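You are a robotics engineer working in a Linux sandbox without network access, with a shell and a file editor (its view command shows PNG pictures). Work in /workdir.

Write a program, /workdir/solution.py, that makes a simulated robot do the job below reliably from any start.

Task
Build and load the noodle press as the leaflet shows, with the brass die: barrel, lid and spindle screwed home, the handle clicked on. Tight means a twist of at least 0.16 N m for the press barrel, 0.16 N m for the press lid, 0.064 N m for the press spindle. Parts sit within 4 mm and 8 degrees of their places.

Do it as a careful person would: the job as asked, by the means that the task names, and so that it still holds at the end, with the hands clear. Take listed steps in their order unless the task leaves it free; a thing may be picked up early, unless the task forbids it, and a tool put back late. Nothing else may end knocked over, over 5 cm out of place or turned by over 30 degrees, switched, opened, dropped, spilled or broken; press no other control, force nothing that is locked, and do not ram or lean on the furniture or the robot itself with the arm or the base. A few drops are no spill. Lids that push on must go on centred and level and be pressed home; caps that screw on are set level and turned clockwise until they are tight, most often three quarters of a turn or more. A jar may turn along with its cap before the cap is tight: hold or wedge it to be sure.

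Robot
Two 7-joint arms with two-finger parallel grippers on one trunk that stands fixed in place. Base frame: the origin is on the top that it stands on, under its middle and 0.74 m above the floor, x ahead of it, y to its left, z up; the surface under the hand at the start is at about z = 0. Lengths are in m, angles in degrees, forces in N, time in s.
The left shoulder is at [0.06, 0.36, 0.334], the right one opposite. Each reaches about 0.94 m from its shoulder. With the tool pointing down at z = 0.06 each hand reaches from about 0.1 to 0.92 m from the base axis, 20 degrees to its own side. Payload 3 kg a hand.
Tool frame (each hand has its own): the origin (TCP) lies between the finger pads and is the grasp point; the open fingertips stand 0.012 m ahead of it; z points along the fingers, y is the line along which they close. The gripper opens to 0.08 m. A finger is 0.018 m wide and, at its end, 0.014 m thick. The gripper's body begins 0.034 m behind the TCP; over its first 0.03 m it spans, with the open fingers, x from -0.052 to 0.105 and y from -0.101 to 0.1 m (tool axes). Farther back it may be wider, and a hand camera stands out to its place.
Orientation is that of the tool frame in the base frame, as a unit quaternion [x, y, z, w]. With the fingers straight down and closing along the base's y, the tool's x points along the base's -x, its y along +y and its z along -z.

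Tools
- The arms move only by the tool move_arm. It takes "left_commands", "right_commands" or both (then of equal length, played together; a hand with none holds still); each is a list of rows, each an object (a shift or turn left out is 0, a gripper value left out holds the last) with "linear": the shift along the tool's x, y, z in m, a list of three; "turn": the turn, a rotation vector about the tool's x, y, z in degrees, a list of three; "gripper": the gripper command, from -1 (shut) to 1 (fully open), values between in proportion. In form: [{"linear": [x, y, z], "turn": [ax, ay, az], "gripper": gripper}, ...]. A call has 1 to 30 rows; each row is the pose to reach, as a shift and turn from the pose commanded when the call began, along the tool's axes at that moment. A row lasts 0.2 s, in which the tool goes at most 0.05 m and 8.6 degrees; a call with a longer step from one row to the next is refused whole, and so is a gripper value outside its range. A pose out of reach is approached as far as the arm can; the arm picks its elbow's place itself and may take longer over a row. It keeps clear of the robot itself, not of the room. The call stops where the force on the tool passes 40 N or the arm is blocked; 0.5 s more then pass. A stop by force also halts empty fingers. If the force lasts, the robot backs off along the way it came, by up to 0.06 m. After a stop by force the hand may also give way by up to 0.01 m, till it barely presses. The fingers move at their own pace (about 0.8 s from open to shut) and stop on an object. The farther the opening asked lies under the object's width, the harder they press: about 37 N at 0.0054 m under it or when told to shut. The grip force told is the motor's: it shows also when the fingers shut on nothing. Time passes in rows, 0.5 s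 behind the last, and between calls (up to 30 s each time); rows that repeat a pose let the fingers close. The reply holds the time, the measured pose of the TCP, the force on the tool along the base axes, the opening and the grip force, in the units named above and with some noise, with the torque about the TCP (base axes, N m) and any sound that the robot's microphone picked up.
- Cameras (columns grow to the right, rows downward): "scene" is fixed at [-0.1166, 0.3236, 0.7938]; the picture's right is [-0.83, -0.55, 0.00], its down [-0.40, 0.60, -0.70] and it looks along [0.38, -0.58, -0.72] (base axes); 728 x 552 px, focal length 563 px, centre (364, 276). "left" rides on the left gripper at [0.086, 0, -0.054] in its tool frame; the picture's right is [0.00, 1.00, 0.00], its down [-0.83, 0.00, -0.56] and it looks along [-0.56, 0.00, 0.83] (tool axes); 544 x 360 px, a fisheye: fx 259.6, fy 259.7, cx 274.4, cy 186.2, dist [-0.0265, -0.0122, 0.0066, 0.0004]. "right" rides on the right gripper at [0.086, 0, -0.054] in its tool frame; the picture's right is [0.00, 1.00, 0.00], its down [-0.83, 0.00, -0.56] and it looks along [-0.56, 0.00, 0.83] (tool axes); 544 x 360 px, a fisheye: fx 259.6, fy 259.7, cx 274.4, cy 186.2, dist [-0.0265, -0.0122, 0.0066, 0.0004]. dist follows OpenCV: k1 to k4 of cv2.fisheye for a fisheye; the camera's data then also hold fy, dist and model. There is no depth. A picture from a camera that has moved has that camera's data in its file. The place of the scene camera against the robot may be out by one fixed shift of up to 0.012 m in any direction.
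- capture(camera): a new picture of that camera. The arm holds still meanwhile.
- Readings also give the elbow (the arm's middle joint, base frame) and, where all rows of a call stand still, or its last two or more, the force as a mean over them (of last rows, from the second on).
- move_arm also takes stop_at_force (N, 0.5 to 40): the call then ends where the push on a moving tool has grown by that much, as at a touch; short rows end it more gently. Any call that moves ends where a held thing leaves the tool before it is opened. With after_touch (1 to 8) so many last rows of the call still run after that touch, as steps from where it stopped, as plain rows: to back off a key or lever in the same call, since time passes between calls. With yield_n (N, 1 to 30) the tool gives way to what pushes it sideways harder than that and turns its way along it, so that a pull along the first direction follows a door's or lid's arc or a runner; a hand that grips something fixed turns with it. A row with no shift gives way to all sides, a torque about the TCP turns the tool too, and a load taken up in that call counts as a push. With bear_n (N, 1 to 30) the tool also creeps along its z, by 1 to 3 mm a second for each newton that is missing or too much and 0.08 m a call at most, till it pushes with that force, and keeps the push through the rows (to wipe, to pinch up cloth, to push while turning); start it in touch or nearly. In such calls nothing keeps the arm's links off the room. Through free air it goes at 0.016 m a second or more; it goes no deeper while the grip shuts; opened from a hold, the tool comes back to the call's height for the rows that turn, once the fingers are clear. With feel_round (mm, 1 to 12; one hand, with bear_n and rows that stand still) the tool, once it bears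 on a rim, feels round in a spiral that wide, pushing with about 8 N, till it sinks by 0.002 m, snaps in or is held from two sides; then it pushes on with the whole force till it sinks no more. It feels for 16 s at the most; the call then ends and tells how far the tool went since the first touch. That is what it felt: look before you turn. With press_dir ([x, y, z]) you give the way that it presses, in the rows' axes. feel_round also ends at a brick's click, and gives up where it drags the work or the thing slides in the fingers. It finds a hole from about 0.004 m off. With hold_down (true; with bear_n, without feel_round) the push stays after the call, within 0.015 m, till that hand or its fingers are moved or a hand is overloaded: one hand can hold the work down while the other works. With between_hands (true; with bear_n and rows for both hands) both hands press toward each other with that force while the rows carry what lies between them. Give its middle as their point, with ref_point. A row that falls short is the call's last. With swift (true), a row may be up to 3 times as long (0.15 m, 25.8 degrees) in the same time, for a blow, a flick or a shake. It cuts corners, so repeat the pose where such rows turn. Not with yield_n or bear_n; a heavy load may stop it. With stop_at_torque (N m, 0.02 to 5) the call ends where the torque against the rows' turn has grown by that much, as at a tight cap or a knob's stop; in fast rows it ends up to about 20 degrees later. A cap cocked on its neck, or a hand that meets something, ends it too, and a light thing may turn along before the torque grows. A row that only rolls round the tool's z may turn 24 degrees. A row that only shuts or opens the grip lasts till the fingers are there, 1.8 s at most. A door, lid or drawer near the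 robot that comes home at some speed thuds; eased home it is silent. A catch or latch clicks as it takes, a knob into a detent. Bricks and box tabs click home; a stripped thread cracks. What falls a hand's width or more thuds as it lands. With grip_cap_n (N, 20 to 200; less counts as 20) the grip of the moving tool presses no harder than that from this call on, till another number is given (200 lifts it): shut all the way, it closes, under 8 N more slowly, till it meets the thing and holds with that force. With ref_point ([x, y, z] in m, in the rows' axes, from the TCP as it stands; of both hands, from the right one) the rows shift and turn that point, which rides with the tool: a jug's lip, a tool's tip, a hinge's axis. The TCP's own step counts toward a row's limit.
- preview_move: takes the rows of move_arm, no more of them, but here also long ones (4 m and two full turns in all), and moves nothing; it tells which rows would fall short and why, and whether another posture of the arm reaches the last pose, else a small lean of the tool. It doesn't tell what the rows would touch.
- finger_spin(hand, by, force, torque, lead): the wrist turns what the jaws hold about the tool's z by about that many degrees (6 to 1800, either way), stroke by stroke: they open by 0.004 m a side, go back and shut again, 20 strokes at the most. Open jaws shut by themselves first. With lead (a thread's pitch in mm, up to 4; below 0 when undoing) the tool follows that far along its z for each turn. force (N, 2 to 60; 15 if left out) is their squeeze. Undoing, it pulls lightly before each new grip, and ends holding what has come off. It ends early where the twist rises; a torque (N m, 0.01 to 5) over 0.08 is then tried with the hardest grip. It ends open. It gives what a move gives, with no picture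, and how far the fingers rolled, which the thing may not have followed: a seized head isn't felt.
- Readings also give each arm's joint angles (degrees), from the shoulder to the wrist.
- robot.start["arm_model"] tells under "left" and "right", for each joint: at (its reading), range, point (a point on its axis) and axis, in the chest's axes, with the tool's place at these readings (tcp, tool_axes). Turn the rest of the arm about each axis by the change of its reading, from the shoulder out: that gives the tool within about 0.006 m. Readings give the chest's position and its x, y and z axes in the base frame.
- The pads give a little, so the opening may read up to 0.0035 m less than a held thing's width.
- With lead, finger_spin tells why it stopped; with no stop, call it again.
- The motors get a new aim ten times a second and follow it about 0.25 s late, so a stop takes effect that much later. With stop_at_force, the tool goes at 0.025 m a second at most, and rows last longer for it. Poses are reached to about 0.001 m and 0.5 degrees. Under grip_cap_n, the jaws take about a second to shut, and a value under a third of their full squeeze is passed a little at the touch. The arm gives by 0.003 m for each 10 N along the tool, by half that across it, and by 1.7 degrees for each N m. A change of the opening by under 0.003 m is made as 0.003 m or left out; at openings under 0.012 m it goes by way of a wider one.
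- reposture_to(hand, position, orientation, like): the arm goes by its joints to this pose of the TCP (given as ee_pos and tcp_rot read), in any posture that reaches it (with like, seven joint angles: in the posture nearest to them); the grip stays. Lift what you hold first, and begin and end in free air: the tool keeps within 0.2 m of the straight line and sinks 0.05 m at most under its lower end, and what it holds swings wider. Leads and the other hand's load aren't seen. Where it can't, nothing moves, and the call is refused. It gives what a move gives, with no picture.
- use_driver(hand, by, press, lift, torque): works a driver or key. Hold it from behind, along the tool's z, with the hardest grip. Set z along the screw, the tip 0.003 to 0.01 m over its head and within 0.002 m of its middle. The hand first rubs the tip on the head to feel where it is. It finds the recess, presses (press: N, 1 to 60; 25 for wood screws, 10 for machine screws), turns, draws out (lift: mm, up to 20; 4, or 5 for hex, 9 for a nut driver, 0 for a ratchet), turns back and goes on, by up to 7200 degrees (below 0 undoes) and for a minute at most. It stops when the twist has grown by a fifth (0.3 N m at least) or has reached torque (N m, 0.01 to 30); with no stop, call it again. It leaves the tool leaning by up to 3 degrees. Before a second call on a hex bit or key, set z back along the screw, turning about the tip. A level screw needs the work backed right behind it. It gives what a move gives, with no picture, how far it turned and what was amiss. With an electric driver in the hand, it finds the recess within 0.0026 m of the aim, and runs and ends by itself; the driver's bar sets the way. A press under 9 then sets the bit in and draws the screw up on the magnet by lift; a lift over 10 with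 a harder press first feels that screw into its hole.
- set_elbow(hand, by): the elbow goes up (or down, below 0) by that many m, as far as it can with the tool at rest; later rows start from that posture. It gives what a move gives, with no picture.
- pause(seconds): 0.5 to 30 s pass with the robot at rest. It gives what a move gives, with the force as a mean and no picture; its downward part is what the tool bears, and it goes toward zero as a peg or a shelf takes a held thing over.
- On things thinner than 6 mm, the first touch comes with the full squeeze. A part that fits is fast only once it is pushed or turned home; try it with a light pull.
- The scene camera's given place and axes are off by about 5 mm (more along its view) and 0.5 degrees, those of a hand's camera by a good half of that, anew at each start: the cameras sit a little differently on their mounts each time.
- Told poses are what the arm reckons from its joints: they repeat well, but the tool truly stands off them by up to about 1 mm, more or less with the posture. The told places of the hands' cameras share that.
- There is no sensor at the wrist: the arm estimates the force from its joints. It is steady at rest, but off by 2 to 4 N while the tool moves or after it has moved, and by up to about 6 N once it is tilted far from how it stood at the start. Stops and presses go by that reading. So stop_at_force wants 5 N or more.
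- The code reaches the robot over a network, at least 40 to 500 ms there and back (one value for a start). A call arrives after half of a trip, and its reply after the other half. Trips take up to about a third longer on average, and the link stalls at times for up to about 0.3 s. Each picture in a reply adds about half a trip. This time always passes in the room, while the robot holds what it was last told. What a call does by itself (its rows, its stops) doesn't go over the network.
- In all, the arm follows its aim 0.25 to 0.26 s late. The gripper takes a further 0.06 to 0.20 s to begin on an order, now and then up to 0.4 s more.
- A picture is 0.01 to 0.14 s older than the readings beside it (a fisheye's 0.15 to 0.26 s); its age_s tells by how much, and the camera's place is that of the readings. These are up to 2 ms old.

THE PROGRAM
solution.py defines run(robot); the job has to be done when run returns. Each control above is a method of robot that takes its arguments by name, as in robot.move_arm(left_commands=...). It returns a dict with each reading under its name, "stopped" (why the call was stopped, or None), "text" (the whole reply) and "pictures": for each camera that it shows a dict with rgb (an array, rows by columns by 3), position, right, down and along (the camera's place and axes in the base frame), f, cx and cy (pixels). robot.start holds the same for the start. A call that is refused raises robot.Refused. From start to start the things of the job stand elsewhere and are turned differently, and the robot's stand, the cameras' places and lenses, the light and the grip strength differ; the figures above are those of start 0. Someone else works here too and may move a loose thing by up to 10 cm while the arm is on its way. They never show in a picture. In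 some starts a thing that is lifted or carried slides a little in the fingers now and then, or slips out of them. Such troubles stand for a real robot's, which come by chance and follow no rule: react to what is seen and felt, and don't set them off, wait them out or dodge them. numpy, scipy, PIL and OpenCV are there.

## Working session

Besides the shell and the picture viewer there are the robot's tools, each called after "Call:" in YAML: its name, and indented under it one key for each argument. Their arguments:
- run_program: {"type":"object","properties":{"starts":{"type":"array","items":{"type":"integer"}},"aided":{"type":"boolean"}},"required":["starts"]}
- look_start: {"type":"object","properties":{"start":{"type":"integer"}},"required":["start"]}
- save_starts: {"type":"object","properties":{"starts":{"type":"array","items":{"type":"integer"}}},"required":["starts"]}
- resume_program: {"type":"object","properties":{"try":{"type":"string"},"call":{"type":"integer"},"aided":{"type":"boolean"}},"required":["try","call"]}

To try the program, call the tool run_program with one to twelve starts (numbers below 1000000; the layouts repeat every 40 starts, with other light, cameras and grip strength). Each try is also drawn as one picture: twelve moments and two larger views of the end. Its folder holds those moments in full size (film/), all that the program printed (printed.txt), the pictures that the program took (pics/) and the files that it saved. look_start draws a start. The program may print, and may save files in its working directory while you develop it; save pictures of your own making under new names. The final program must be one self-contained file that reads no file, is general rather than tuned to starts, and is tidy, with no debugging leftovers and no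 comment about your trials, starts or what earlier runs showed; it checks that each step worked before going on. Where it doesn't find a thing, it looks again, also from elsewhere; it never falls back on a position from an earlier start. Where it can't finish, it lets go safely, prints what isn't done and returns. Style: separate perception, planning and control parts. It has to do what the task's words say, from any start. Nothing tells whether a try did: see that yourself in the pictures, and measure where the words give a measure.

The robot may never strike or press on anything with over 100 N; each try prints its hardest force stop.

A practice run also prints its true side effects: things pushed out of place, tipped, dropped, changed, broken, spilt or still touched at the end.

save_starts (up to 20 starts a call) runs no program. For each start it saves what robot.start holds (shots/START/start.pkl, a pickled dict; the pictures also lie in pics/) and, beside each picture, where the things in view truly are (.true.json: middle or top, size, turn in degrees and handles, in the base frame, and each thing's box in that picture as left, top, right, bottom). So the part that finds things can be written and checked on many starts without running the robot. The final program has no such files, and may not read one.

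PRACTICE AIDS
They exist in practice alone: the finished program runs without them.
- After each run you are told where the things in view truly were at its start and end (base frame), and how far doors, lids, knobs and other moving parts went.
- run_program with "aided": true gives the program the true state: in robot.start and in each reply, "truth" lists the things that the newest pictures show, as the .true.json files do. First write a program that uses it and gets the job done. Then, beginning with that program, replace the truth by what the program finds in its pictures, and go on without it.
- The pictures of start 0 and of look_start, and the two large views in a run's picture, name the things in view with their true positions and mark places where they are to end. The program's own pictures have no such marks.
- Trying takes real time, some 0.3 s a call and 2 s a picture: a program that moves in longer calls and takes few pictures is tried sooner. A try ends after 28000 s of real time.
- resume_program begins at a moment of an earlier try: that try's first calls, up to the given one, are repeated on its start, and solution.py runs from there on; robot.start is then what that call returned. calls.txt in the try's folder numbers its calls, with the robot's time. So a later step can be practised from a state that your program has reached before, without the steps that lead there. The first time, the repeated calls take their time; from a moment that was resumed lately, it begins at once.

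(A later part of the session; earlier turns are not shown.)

View /workdir/v/a.png

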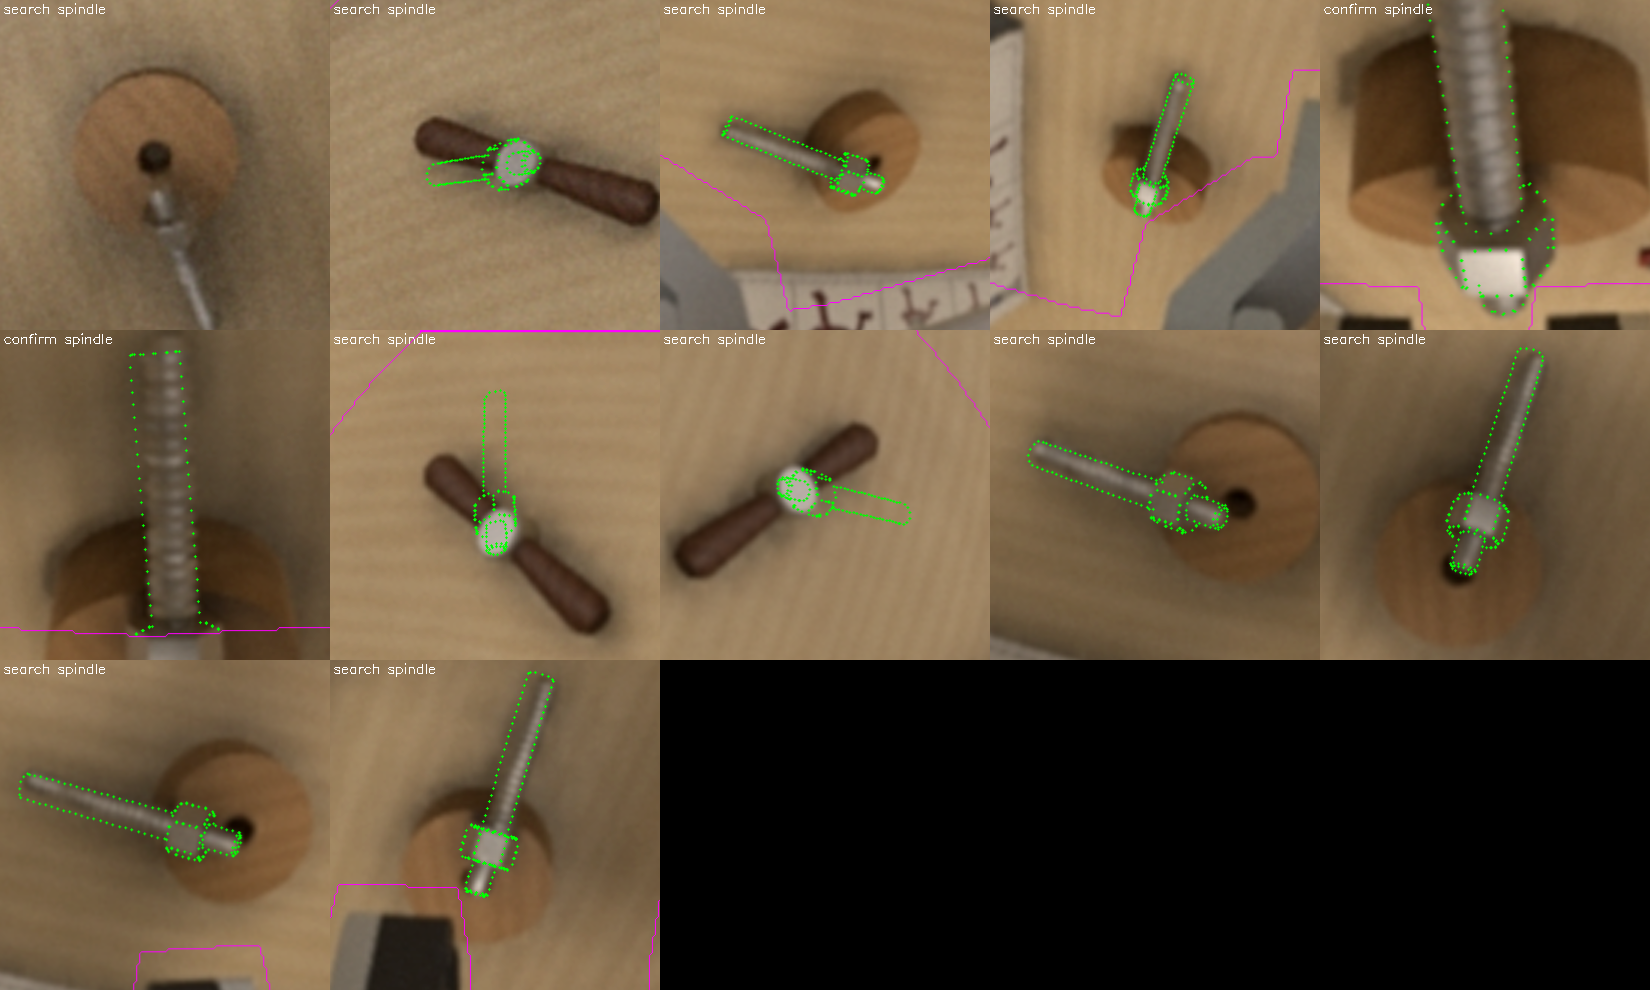

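```bash
cd /workdir && wc -l src/*.py && cat src/a_base.py
```

```text
   294 src/a_base.py
   273 src/b1_view.py
   330 src/b2_find.py
   583 src/c_plan.py
   313 src/d_control.py
   482 src/e_job.py
  2275 total
"""Build and load the noodle press: die, barrel, dough, piston, lid, spindle, handle.

The file has five parts: geometry and shapes, perception (hand cameras only), planning,
control, and the job itself.  Lengths are in metres and angles in degrees.  A pose is a
4 x 4 matrix.  A part's pose has its origin in the middle of its underside and z along its axis.
"""
from copy import copy
from dataclasses import dataclass, replace
from functools import cache, cached_property

import cv2
import numpy as np
from scipy import ndimage
from scipy.optimize import least_squares
from scipy.spatial.transform import Rotation

# =============================================================================================
# Geometry and shapes
# =============================================================================================

X, Y, UP = np.eye(3)


def unit(v):
    return v / np.maximum(np.linalg.norm(v, axis=-1, keepdims=True), 1e-12)


def turn(axis, degrees):
    return Rotation.from_rotvec(np.radians(degrees) * np.asarray(axis, float)).as_matrix()


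def frame(position=(0, 0, 0), axes=None):
    pose = np.eye(4)
    pose[:3, 3] = position
    if axes is not None:
        pose[:3, :3] = axes
    return pose


def shifted(pose, offset):
    moved = np.array(pose)
    moved[..., :3, 3] += offset
    return moved


def apply(pose, points):
    """Points of a frame (or of each of a stack of frames) in the frame's parent."""
    return np.asarray(points) @ np.swapaxes(pose[..., :3, :3], -1, -2) + (
        pose[:3, 3] if pose.ndim == 2 else pose[..., None, :3, 3])


def heading(v):
    return np.degrees(np.arctan2(v[..., 1], v[..., 0]))


def level(degrees):
    """The horizontal unit vector with this heading."""
    return np.array([np.cos(np.radians(degrees)), np.sin(np.radians(degrees)), 0.0])


def wrap(degrees, period=360.0):
    return (degrees + period / 2) % period - period / 2


def tilt_of(pose):
    return float(np.degrees(np.arccos(np.clip(pose[2, 2], -1, 1))))


def angle_between(a, b):
    return float(np.degrees(Rotation.from_matrix(a[:3, :3].T @ b[:3, :3]).magnitude()))


def distance(a, b):
    return float(np.linalg.norm(a[:3, 3] - b[:3, 3]))


def alike(a, b, metres, degrees):
    return distance(a, b) < metres and angle_between(a, b) < degrees


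def hand_axes(yaw, lean=0.0):
    """Fingers down, camera looking toward `yaw`; `lean` swings the fingertips that way too."""
    return turn(UP, yaw) @ turn(Y, -lean) @ np.diag([-1.0, 1.0, -1.0])


@dataclass(frozen=True)
class Cone:
    """A solid of revolution between two points, with a radius at each."""
    start: tuple
    end: tuple
    start_radius: float
    end_radius: float

    def placed(self, pose):
        return Cone(tuple(apply(pose, self.start)), tuple(apply(pose, self.end)),
                    self.start_radius, self.end_radius)

    def padded(self, margin):
        axis = unit(np.subtract(self.end, self.start))
        return Cone(tuple(self.start - margin * axis), tuple(self.end + margin * axis),
                    self.start_radius + margin, self.end_radius + margin)

    def clearance(self, points):
        """Roughly the signed distance of points from the surface."""
        span = np.subtract(self.end, self.start)
        length = np.linalg.norm(span)
        offset = points - self.start
        along = offset @ (span / length)
        across = np.sqrt(np.maximum(np.einsum("...i,...i", offset, offset) - along ** 2, 0))
        radius = np.interp(along, (0, length), (self.start_radius, self.end_radius))
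        side, face = across - radius, np.abs(along - length / 2) - length / 2
        outside = np.hypot(np.maximum(side, 0), np.maximum(face, 0))
        return outside + np.minimum(np.maximum(side, face), 0)

    def cross_axes(self):
        axis = unit(np.subtract(self.end, self.start))
        first = unit(np.cross(axis, UP if abs(axis[2]) < 0.9 else X))
        return axis, first, np.cross(axis, first)

    def surface(self, rings=3, around=12):
        _, first, second = self.cross_axes()
        t = np.linspace(0, 1, rings)[:, None, None]
        phi = np.linspace(0, 2 * np.pi, around, endpoint=False)[None, :, None]
        middle = (1 - t) * np.array(self.start) + t * np.array(self.end)
        radius = (1 - t) * self.start_radius + t * self.end_radius
        return (middle + radius * (np.cos(phi) * first + np.sin(phi) * second)).reshape(-1, 3)


def clearance_from(cones, points):
    """For each group of points (the last but one axis), the room to the nearest cone."""
    room = np.full(points.shape[:-2], 0.2)
    low, high = points.reshape(-1, 3).min(axis=0), points.reshape(-1, 3).max(axis=0)
    for cone in cones:
        reach = max(cone.start_radius, cone.end_radius) + 0.12
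        ends = np.array([cone.start, cone.end])
        if np.all(ends.max(axis=0) + reach > low) and np.all(ends.min(axis=0) - reach < high):
            room = np.minimum(room, cone.clearance(points).min(axis=-1))
    return room


def drum(radius, bottom, top, top_radius=None, at=(0, 0)):
    return Cone((*at, bottom), (*at, top), radius, top_radius or radius)


def ring(radius, height, at=(0, 0)):
    """A circle, from its radius and height in millimetres."""
    return drum(radius / 1000, height / 1000 - 0.0001, height / 1000, at=at)


def lathe(*profile):
    """The cones of a turned part, from its profile: pairs of radius and height in millimetres."""
    return tuple(drum(r0 / 1000, z0 / 1000, z1 / 1000, r1 / 1000)
                 for (r0, z0), (r1, z1) in zip(profile, profile[1:]) if z1 > z0)


LEGS = (0, 120, 240)


def stand_legs():
    cones = []
    for leg in LEGS:
        hip, knee, ankle = (tuple(r * level(leg) + z * UP)
                            for r, z in ((0.036, 0.056), (0.058, 0.049), (0.071, 0.004)))
        cones += [Cone(hip, knee, 0.007, 0.007), Cone(knee, ankle, 0.007, 0.007),
                  drum(0.017, 0, 0.005, at=0.078 * level(leg)[:2])]
    return tuple(cones)


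def handle_grips():
    cones = []
    for way in (1, -1):
        root, swell, end = ((way * x, 0, 0.0125) for x in (0.012, 0.067, 0.074))
        cones += [Cone(root, swell, 0.007, 0.011), Cone(swell, end, 0.011, 0.0075)]
    return tuple(cones)


def hexagonal(radius, bottom, top):
    """The edges of a hexagonal prism, as thin rods; two of its corners lie on the x axis."""
    corners = [[tuple(radius * level(angle) + height * UP) for angle in range(0, 420, 60)]
               for height in (bottom, top)]
    pairs = [pair for row in corners for pair in zip(row, row[1:])] + list(zip(*corners))[:6]
    return tuple(Cone(a, b, 0.0001, 0.0001) for a, b in pairs)


@dataclass(frozen=True)
class Kind:
    """What is known beforehand of a kind of thing."""
    colour: str
    solids: tuple         # a few cones that enclose it
    edges: tuple = ()     # the cones whose rims and flanks show in a picture, if not its solids
    plain: tuple = ()     # the cones that show its colour, if not its solids
    core: tuple = ()      # cones that hide what is behind them, but have no edges of their own
    hollow: Cone = None   # the space inside it that can be looked into
    rests: tuple = (0,)   # the angles about its x axis at which it can rest, the likeliest first
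    period: int = 0       # the turn about its axis after which it looks the same; 0 if it is round
    least: float = 0.08   # the lowest score at which it counts as seen
    lookalike: float = 0.17   # the score that other things may reach which merely resemble it

    @property
    def height(self):
        return max(cone.end[2] for cone in self.solids)


KINDS = {
    "stand": Kind(
        "red", lathe((40, 55), (40, 63), (26, 63), (26, 72)) + stand_legs(),
        edges=(*lathe((39.7, 54.7), (39.7, 62.7)), ring(25.8, 72.2),
               *(ring(3.8, 7.5, 0.086 * level(leg)[:2]) for leg in LEGS)),
        plain=stand_legs(), period=120),
    "saucer": Kind("steel", lathe((40, 0), (50, 13)), edges=(ring(50, 13),)),
    "block": Kind("beech", lathe((35, 0), (35, 30))),
    "die": Kind(
        "brass", lathe((22, 0), (22, 14)), edges=lathe((21, 0), (22, 1), (22, 13), (21, 14)),
        plain=lathe((7, 12), (7, 14)), rests=(0, 90), lookalike=0.33),
    "barrel": Kind(
        "steel", lathe((29, 0), (29, 19), (25.5, 19), (25.5, 92)),
        edges=(*lathe((29, 0), (29, 19), (25.6, 19), (25.6, 91), (24.6, 92)),
               ring(22.8, 92), ring(20.8, 20), ring(26, 0.1)),
        hollow=drum(0.0228, 0.019, 0.1), rests=(92.7, 0, 180), least=0.15),
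    "dough": Kind("cream", lathe((20, 0), (20, 60)), edges=lathe((20, 0.5), (20, 58.5)),
                  rests=(0, 90)),
    "piston": Kind(
        "blue", lathe((22, 0), (22, 24)),
        edges=lathe((19.8, 0), (21.8, 2), (21.8, 23), (20.8, 24)), rests=(0, 90)),
    "lid": Kind(
        "red", lathe((29, 0), (29, 27), (12, 27), (12, 37)),
        edges=(*lathe((28, 0), (29, 1), (29, 25.5), (27, 27.5), (12, 27.5), (12, 37)),
               ring(5.9, 37), ring(26, 0.1)),
        rests=(0, 90, 180)),
    "spindle": Kind(
        "steel", lathe((6, 0), (6, 72), (10.5, 72), (10.5, 86), (5, 86), (5, 100)),
        edges=(*lathe((5.8, 0), (5.8, 72)), *hexagonal(0.0115, 0.072, 0.086),
               *lathe((5, 86), (5, 99), (4, 100))),
        plain=lathe((6, 40), (6, 84), (10, 84), (10, 86), (5, 86), (5, 100)),
        core=lathe((10.3, 72.5), (10.3, 85.5)), rests=(86.7,), period=60, lookalike=0.2),
    "handle": Kind(
        "walnut", lathe((13, 0), (13, 23)) + handle_grips(),
        edges=(*lathe((13, 0), (13, 21), (11, 23)), ring(5.5, 0.1), *handle_grips()),
        plain=handle_grips(), rests=(0, 90, 180), period=180),
}


def box_points(xs, ys, zs):
    return np.stack(np.meshgrid(xs, ys, zs), -1).reshape(-1, 3)


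FINGERTIP = 0.012


def finger_bodies(opening):
    """The corners of the convex pieces of both fingers, in the tool's frame."""
    pad = box_points((-0.009, 0.009), (0.0, 0.014), (FINGERTIP, -0.008))
    shank = np.vstack([box_points((-0.010, 0.010), (0.003, 0.017), (-0.004,)),
                       box_points((-0.011, 0.011), (0.014, 0.028), (-0.016, -0.034))])
    return [(body + opening / 2 * Y) * (1, side, 1) for body in (pad, shank) for side in (1, -1)]


def cones_of(name, pose):
    return [cone.placed(pose) for cone in KINDS[name].solids]


@cache
def surface_of(name):
    return np.vstack([cone.surface(around=24) for cone in KINDS[name].solids])


def middle_of(name, pose):
    return apply(pose, KINDS[name].height / 2 * UP)


def foot_of(name, pose):
    """The point just over the table under a thing's middle, as a list of one."""
    return np.array([[*middle_of(name, pose)[:2], 0.003]])


def on_table(name, axes, place):
    """The pose of a thing with these axes that touches the table with its middle over `place`."""
    pose = frame(axes=axes)
    lowest = apply(pose, surface_of(name))[:, 2].min()
    return shifted(pose, (*(place[:2] - middle_of(name, pose)[:2]), -lowest))


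def resting(name, rest, yaw=0.0, place=(0.0, 0.0)):
    return on_table(name, turn(UP, yaw) @ turn(X, rest), place)


def propped(name, pose):
    """Whether this is the spindle lying with one end up on something."""
    return name == "spindle" and 0.12 < abs(pose[2, 2]) < 0.9


class Trouble(Exception):
    """A step did not work out; the message says how."""
```

```bash
cd /workdir && cat src/b2_find.py
```

```text
def bodies(cones):
    return [cone.surface(rings=2, around=20) for cone in cones]


def grown(mask, pixels):
    return cv2.dilate(mask, np.ones((2 * int(pixels) + 1,) * 2, np.uint8)) > 0


def share_of(batches, presumed, weight=50):
    """The mean of some batches of values, drawn toward a presumed one if they are few."""
    values = np.concatenate(batches)
    return (values.sum() + presumed * weight) / (len(values) + weight)


def likeness_of(name, pose, views, others):
    """How much of a thing's silhouette has its colour; and how far that colour ends at the
    silhouette and gives way to the bare table."""
    kind, inside, beside, beyond, wood = KINDS[name], [], [], [], []
    mirrors = name == "barrel" and abs(pose[2, 2]) > 0.9   # on end, it shows the table, darkened
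    for view in views:
        shape = view.cover(bodies(cones_of(name, pose)))
        core = view.cover(bodies(cone.placed(pose) for cone in kind.plain or kind.solids))
        width = 1 + 0.004 * view.focal[0] / distance(view.camera, pose)
        edge, near, far = (grown(shape, 2 + step * width) for step in range(3))
        seen = view.free > 0
        bare = seen & (view.cover(bodies(others), spare=2) == 0)
        within = seen & ~grown(1 - core, 1)
        dark = np.clip(-4 * view.shine[within] - 0.4, 0, 1)
        inside.append(np.maximum(likeness(view.tint[within], kind.colour), mirrors * dark))
        close, distant = (view.tint[bare & band] for band in (near & ~edge, far & ~near))
        beside.append(likeness(close, kind.colour))
        beyond.append(likeness(distant, kind.colour))
        wood.append(likeness(distant, "wood"))
    spill = max(share_of(beside, 0.2) - share_of(beyond, 0.2), 0)
    return share_of(inside, 0.0, 10), share_of(wood, 0.8) * (1 - spill)


class Chart:
    """Views laid out on level planes over the table, so that they can be searched like maps."""

    CELL = 0.003

    def __init__(self, views, middle=(0.39, 0.0), half=(0.35, 0.75)):
        self.views = views
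        self.corner = np.subtract(middle[:2], half)
        cells = np.indices(np.rint(2 * np.array(half) / self.CELL).astype(int) + 1)
        self.places = self.corner + self.CELL * np.moveaxis(cells, 0, -1)

    def layers(self, colour, height, hidden):
        """For each view: where it sees the colour at this height, where it sees at all, and
        how steeply it looks down."""
        points = np.dstack([self.places, np.full(self.places.shape[:2], height)])
        for view in self.views:
            pixels = view.project(points)
            seen = sample(view.free * (1 - view.cover(bodies(hidden), spare=2)), pixels)
            yield (likeness(sample(view.tint, pixels), colour), seen,
                   unit(view.camera[:3, 3] - points)[..., 2])

    def mosaic(self, colour, height, hidden):
        """Where the colour shows at this height, going by the steepest views, and where any
        view sees at all."""
        total = weight = 0
        for like, seen, steep in self.layers(colour, height, hidden):
            total, weight = total + like * seen * steep ** 8, weight + seen * steep ** 8
        known = np.minimum(weight / 0.02, 1).astype(np.float32)
        return (total / (weight + 1e-6) * known).astype(np.float32), known

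    @cached_property
    def openness(self):
        """How much of the table around each place is bare wood."""
        wood, known = (ndimage.uniform_filter(each, 41) for each in self.mosaic("wood", 0.0, ()))
        return (wood + 0.02) / (known + 0.04)

    def sections(self, name, pose, heights):
        """The signed distance from a thing's solids, on small level grids around the origin."""
        ticks = np.arange(-38, 39) * self.CELL
        points = np.stack(np.meshgrid(ticks, ticks, heights, indexing="ij"), -1)
        return np.min([cone.clearance(points) for cone in cones_of(name, pose)], axis=0)

    def candidates(self, name, rest, hidden, count=4):
        """The likeliest poses of a thing that rests on the table at the angle `rest`."""
        kind, pose = KINDS[name], resting(name, rest)
        heights = np.arange(0.001, 0.1, 0.003)
        sections = self.sections(name, pose, heights)
        areas = np.sum(sections < 0, axis=(0, 1))
        like, known = self.mosaic(kind.colour, heights[areas > 0.93 * areas.max()][-1], hidden)

        def share(mask):
            hits, seen = (cv2.filter2D(each, -1, mask / mask.sum(), borderType=cv2.BORDER_CONSTANT)
                          for each in (like, known))
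            return hits / (seen + 0.1)

        yaws = np.arange(0, (kind.period or 1) if rest % 180 == 0 else 180, 10)
        plans = [ndimage.rotate(sections.min(axis=2), yaw, reshape=False, order=1, cval=1.0)
                 for yaw in yaws]
        scores = np.array([share(plan < 0) - share(np.abs(plan - 0.009) < 0.005) for plan in plans])
        scores *= np.minimum(0.4 + 1.5 * self.openness, 1)
        best, score = np.argmax(scores, axis=0), np.max(scores, axis=0)
        peaks = np.argwhere((score == ndimage.maximum_filter(score, 13))
                            & (score > max(0.15, 0.5 * score.max())))
        peaks = sorted(map(tuple, peaks), key=lambda cell: -score[cell])[:count]
        return [resting(name, rest, yaws[best[cell]] + flip, self.places[cell])
                for cell in peaks for flip in ((0,) if rest % 180 == 0 else (0, 180))]


class Clutter:
    """Whatever else stands on the table, as the distance from it.

    Its footprint is where no view sees wood, apart from the known things and their shadows.  It
    is taken to be no taller than it is wide, and to slope away as a propped-up leaflet does.
    """

    CELL = 0.006
    TALLEST = 0.28

    def __init__(self, chart, known):
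        self.chart, self.known = chart, known
        wood = sightings = 0
        for like, seen, _ in chart.layers("wood", 0.0, [cone.padded(0.01) for cone in known]):
            wood = np.maximum(wood, ndimage.uniform_filter(like * seen, 3))
            sightings = sightings + seen
        footprint = ndimage.binary_opening((wood < 0.5) & (sightings > 0.9), np.ones((3, 3)))
        footprint = ndimage.binary_closing(footprint, np.ones((3, 3)))[::2, ::2]
        labels, _ = ndimage.label(footprint)
        widths = np.sqrt(np.bincount(labels.ravel()))[labels] * self.CELL
        depths = np.zeros(footprint.shape)
        for row in range(1, len(depths)):
            depths[row] = (depths[row - 1] + self.CELL) * footprint[row]
        slope = 1.8 * ndimage.maximum_filter1d(depths, 9, axis=1)
        self.heights = np.minimum(np.minimum(slope, widths), self.TALLEST) * footprint
        levels = np.arange(0, self.TALLEST + 0.08, self.CELL)
        self.field = ndimage.distance_transform_edt(levels >= self.heights[..., None]) * self.CELL
        self.corner = np.append(chart.corner, 0.0)
        self.wood = ndimage.uniform_filter(wood, 9)[::2, ::2]
        self.widths = widths * footprint

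    def without(self, cones):
        """The clutter that is left when something in it has been recognised."""
        return Clutter(self.chart, self.known + cones)

    def under(self, points, layer):
        return ndimage.map_coordinates(layer, ((points - self.corner) / self.CELL)[:, :2].T, order=0)

    def bare(self, points):
        """Which of these points lie over wood that was in plain sight."""
        return self.under(points, self.wood) > 0.7

    def bulky(self, points):
        """Which of these points lie in something far bigger than any part."""
        return self.under(points, self.widths) > 0.13

    def clearance(self, points):
        cells = np.moveaxis((points - self.corner) / self.CELL, -1, 0)
        return ndimage.map_coordinates(self.field, cells, order=1, mode="nearest") - self.CELL / 2


@dataclass
class Sighting:
    """A pose, and the shares of: the outline that lies on edges, the silhouette that has the right
    colour, and the surroundings that show only the table."""
    pose: np.ndarray
    support: float = 0.0
    fill: float = 1.0
    free: float = 1.0
    odds: float = 1.0

    @property
    def score(self):
        return self.odds * self.support * self.fill * self.free ** 2


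CARRIERS = {"dough": ("saucer", 0.004), "spindle": ("block", 0.006)}


def wood_tone(views):
    """The chroma that most of the table has in these views."""
    points = box_points(np.linspace(0.15, 0.5, 30), np.linspace(-0.6, 0.5, 80), (0,))
    pixels = [view.project(points) for view in views]
    return np.median(np.vstack([sample(view.chroma, each)[sample(view.free, each) > 0.99]
                                for view, each in zip(views, pixels)]), axis=0)


class Finder:
    """Finds the things of the job in views, given what the scene already holds."""

    def __init__(self, scene):
        self.scene = scene

    def others(self, name, near=None):
        """The solids of the other things, or only of those that stand near a place."""
        cones = self.scene.cones(other for other in self.scene.things if other != name)
        return [cone for cone in cones
                if near is None or np.linalg.norm((cone.start - near)[:2]) < 0.15]

    def settle(self, name, pose, views, reach=0.008):
        """Fit a thing that rests near `pose`, sliding and turning it where it lies."""
        middle = middle_of(name, pose)
        views = sorted((view for view in views if sample(view.free, view.project(middle[None]))[0]),
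                       key=lambda view: np.linalg.norm(view.camera[:3, 3] - middle))[:4]
        if not views:
            return Sighting(pose)
        swing = 9 if abs(pose[2, 2]) < 0.9 or KINDS[name].period else 0
        swing = 30 if name == "spindle" and pose[2, 2] > 0.9 else swing
        turns, pivot = [swing * UP] * (swing > 0), middle
        if propped(name, pose):
            turns.append(8 * pose[:3, 0])
            pivot = min(apply(pose, surface_of(name)), key=lambda point: point[2])
        pose, support = refine(name, pose, views, [reach * X, reach * Y], turns, pivot,
                               self.others(name, middle))
        return Sighting(pose, support, *likeness_of(name, pose, views, self.others(name)))

    def find(self, name, chart, expected=None):
        """The best sighting of a thing anywhere on the chart, however it lies."""
        kind = KINDS[name]
        hidden = self.scene.cones(other for other in self.scene.things
                                  if other != name and KINDS[other].colour == kind.colour)
        guesses = [(pose, 1.0 if rest == kind.rests[0] else 0.85)
                   for rest in kind.rests for pose in chart.candidates(name, rest, hidden)]
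        carrier, height = CARRIERS.get(name, (None, 0))
        if carrier in self.scene.things:
            seat = frame(self.scene.things[carrier][:3, 3] + height * UP)
            guesses = [(shifted(pose, height * UP * (distance(pose, seat) < 0.05)), 0.8 * odds)
                       for pose, odds in guesses] + [(seat, 1.1)]
        if expected is not None:
            guesses.append((expected, 1.1))
        sightings = [self.weigh(name, self.settle(name, pose, chart.views), odds)
                     for pose, odds in guesses]
        if name == "barrel":
            sightings += self.comb(name, sightings, chart.views)
        if name == "spindle":
            sightings += self.prop_up(name, sightings, chart.views)
        best = max(sightings, key=lambda sighting: sighting.score, default=Sighting(np.eye(4)))
        rivals = [best, replace(self.settle(name, best.pose, chart.views, 0.004), odds=best.odds)]
        if 180 in kind.rests and abs(best.pose[2, 2]) > 0.9:
            flipped = on_table(name, best.pose[:3, :3] @ turn(X, 180), middle_of(name, best.pose))
            rivals.append(replace(self.settle(name, flipped, chart.views), odds=0.85 * best.odds))
        return max(rivals, key=lambda sighting: sighting.score)

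    def comb(self, name, sightings, views):
        """Colour can mislead on a shiny part: around doubtful sightings, try it at every heading."""
        places = []
        for sighting in sorted(sightings, key=lambda sighting: -sighting.score):
            place = middle_of(name, sighting.pose)
            if not 0.05 < sighting.score < 0.3:
                break
            if all(np.linalg.norm((place - other)[:2]) > 0.015 for other in places):
                places.append(place)
        poses = [resting(name, KINDS[name].rests[0], yaw, place)
                 for place in places[:3] for yaw in range(0, 360, 18)]
        return [self.weigh(name, self.settle(name, pose, views, 0.015), 1.0) for pose in poses]

    def prop_up(self, name, sightings, views):
        """Where a long part seems to lie against something, try it with either end up on that."""
        poses = [resting(name, rest, heading(sighting.pose[:3, 0]), middle_of(name, sighting.pose))
                 for sighting in sightings if abs(sighting.pose[2, 2]) < 0.1 for rest in (60, 74, 106)]
        return [self.weigh(name, self.settle(name, pose, views, 0.015), 0.8) for pose in poses
                if clearance_from(self.others(name), apply(pose, surface_of(name))) < 0.008]

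    def weigh(self, name, sighting, odds):
        """Lower the odds of a sighting at the table's outskirts, where something else stands, and
        where it may be a lookalike because the table is not known to have been bare there."""
        pose, clutter = sighting.pose, self.scene.clutter
        foot = foot_of(name, pose)
        spine = apply(pose, np.linspace(0.1 * UP, 0.9 * UP, 7) * KINDS[name].height)
        carrier = CARRIERS.get(name, (None,))[0] if name == "dough" or pose[2, 2] > 0.9 else None
        others = self.scene.cones(other for other in self.scene.things if other not in (name, carrier))
        if foot[0, 0] > 0.64 or abs(foot[0, 1]) > 0.67:
            odds *= 0.4
        if (clearance_from(self.scene.fixed + others, spine) < -0.003
                or clutter and clutter.bulky(foot)):
            odds *= 0.15
        bare = clutter and clutter.clearance(foot) > 0
        if not bare and odds * sighting.score < KINDS[name].lookalike:
            odds *= 0.15
        return replace(sighting, odds=odds)

    def gripped(self, name, pose, view):
        """Fit a part that the fingers have just closed on; it still rests where it did."""
        across = unit(np.cross(view.tool[:3, 1], UP))
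        return Sighting(*refine(name, pose, [view], [0.005 * across],
                                others=self.others(name, pose[:3, 3])))

    def slide(self, name, in_hand, before, now):
        """A part's pose in the tool's frame in a later view; it may have slid and swung between
        the pads since the view `before`, which shows it at `in_hand`."""
        def moved(values):
            return frame((0.01 * values[0], 0, 0.01 * values[1]), turn(Y, 14 * values[2])) @ in_hand

        later, back = copy(before), before.tool @ np.linalg.inv(now.tool)
        later.tone, later.tint = now.tone, now.tint
        others = self.others(name, before.tool[:3, 3]) + [
            cone.placed(back) for cone in self.others(name, now.tool[:3, 3])]
        mirrors = KINDS[name].colour == "steel"
        earlier, edges = (Edges(view, name, before.tool @ in_hand, reach, others, not mirrors)
                          for view, reach in ((before, 2.5), (later, 40)))
        edges.offsets -= earlier.offsets[:, :1]
        edges.weights *= np.sqrt(earlier.weights[:, :1])
        near, far = (align([edges], lambda values: edges.shifts(before.tool @ moved(values)),
                           np.zeros(3), reluctance) for reluctance in (None, 0.15))
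        values, support = far if far[1] > 1.25 * near[1] else near
        return Sighting(moved(values), support)

    def hanging(self, name, pose, view):
        """Fit the angle at which a long part hangs from the fingers."""
        _, closing, _, tcp = view.tool[:3].T
        return Sighting(*refine(name, pose, [view], [], [4 * closing, 2 * np.cross(closing, UP)], tcp))

    def on_press(self, name, pose, views):
        """Fit a part that sits on the press: how high and how it is turned, and from several
        views also how far off centre and tilted."""
        below = self.scene.cones(other for other in self.scene.press if other != name)
        several = len(views) > 1
        shifts = [0.008 * UP] + [0.006 * X, 0.006 * Y] * several
        turns = [30 * UP] if KINDS[name].period else [8 * X, 8 * Y] * several
        pose, support = refine(name, pose, views, shifts, turns, others=below)
        return Sighting(pose, support, likeness_of(name, pose, views, below)[0])

    def leaning(self, name, view):
        """Fit the tilt of a tall part whose foot sits on the press."""
        below = self.scene.cones(other for other in self.scene.press if other != name)
        return Sighting(*refine(name, self.scene.things[name], [view], [0.004 * UP], [8 * X, 8 * Y],
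                                others=below))

    def loaded(self, view):
        """Whether the barrel's mouth shows pale dough, not the dark glow of the die."""
        mouth = ring(15, 1000 * KINDS["barrel"].height).placed(self.scene.things["barrel"])
        tint = view.tint[view.cover(bodies([mouth])) > 0]
        return np.maximum(likeness(tint, "cream"), likeness(tint, "steel")).mean() > 0.4
```

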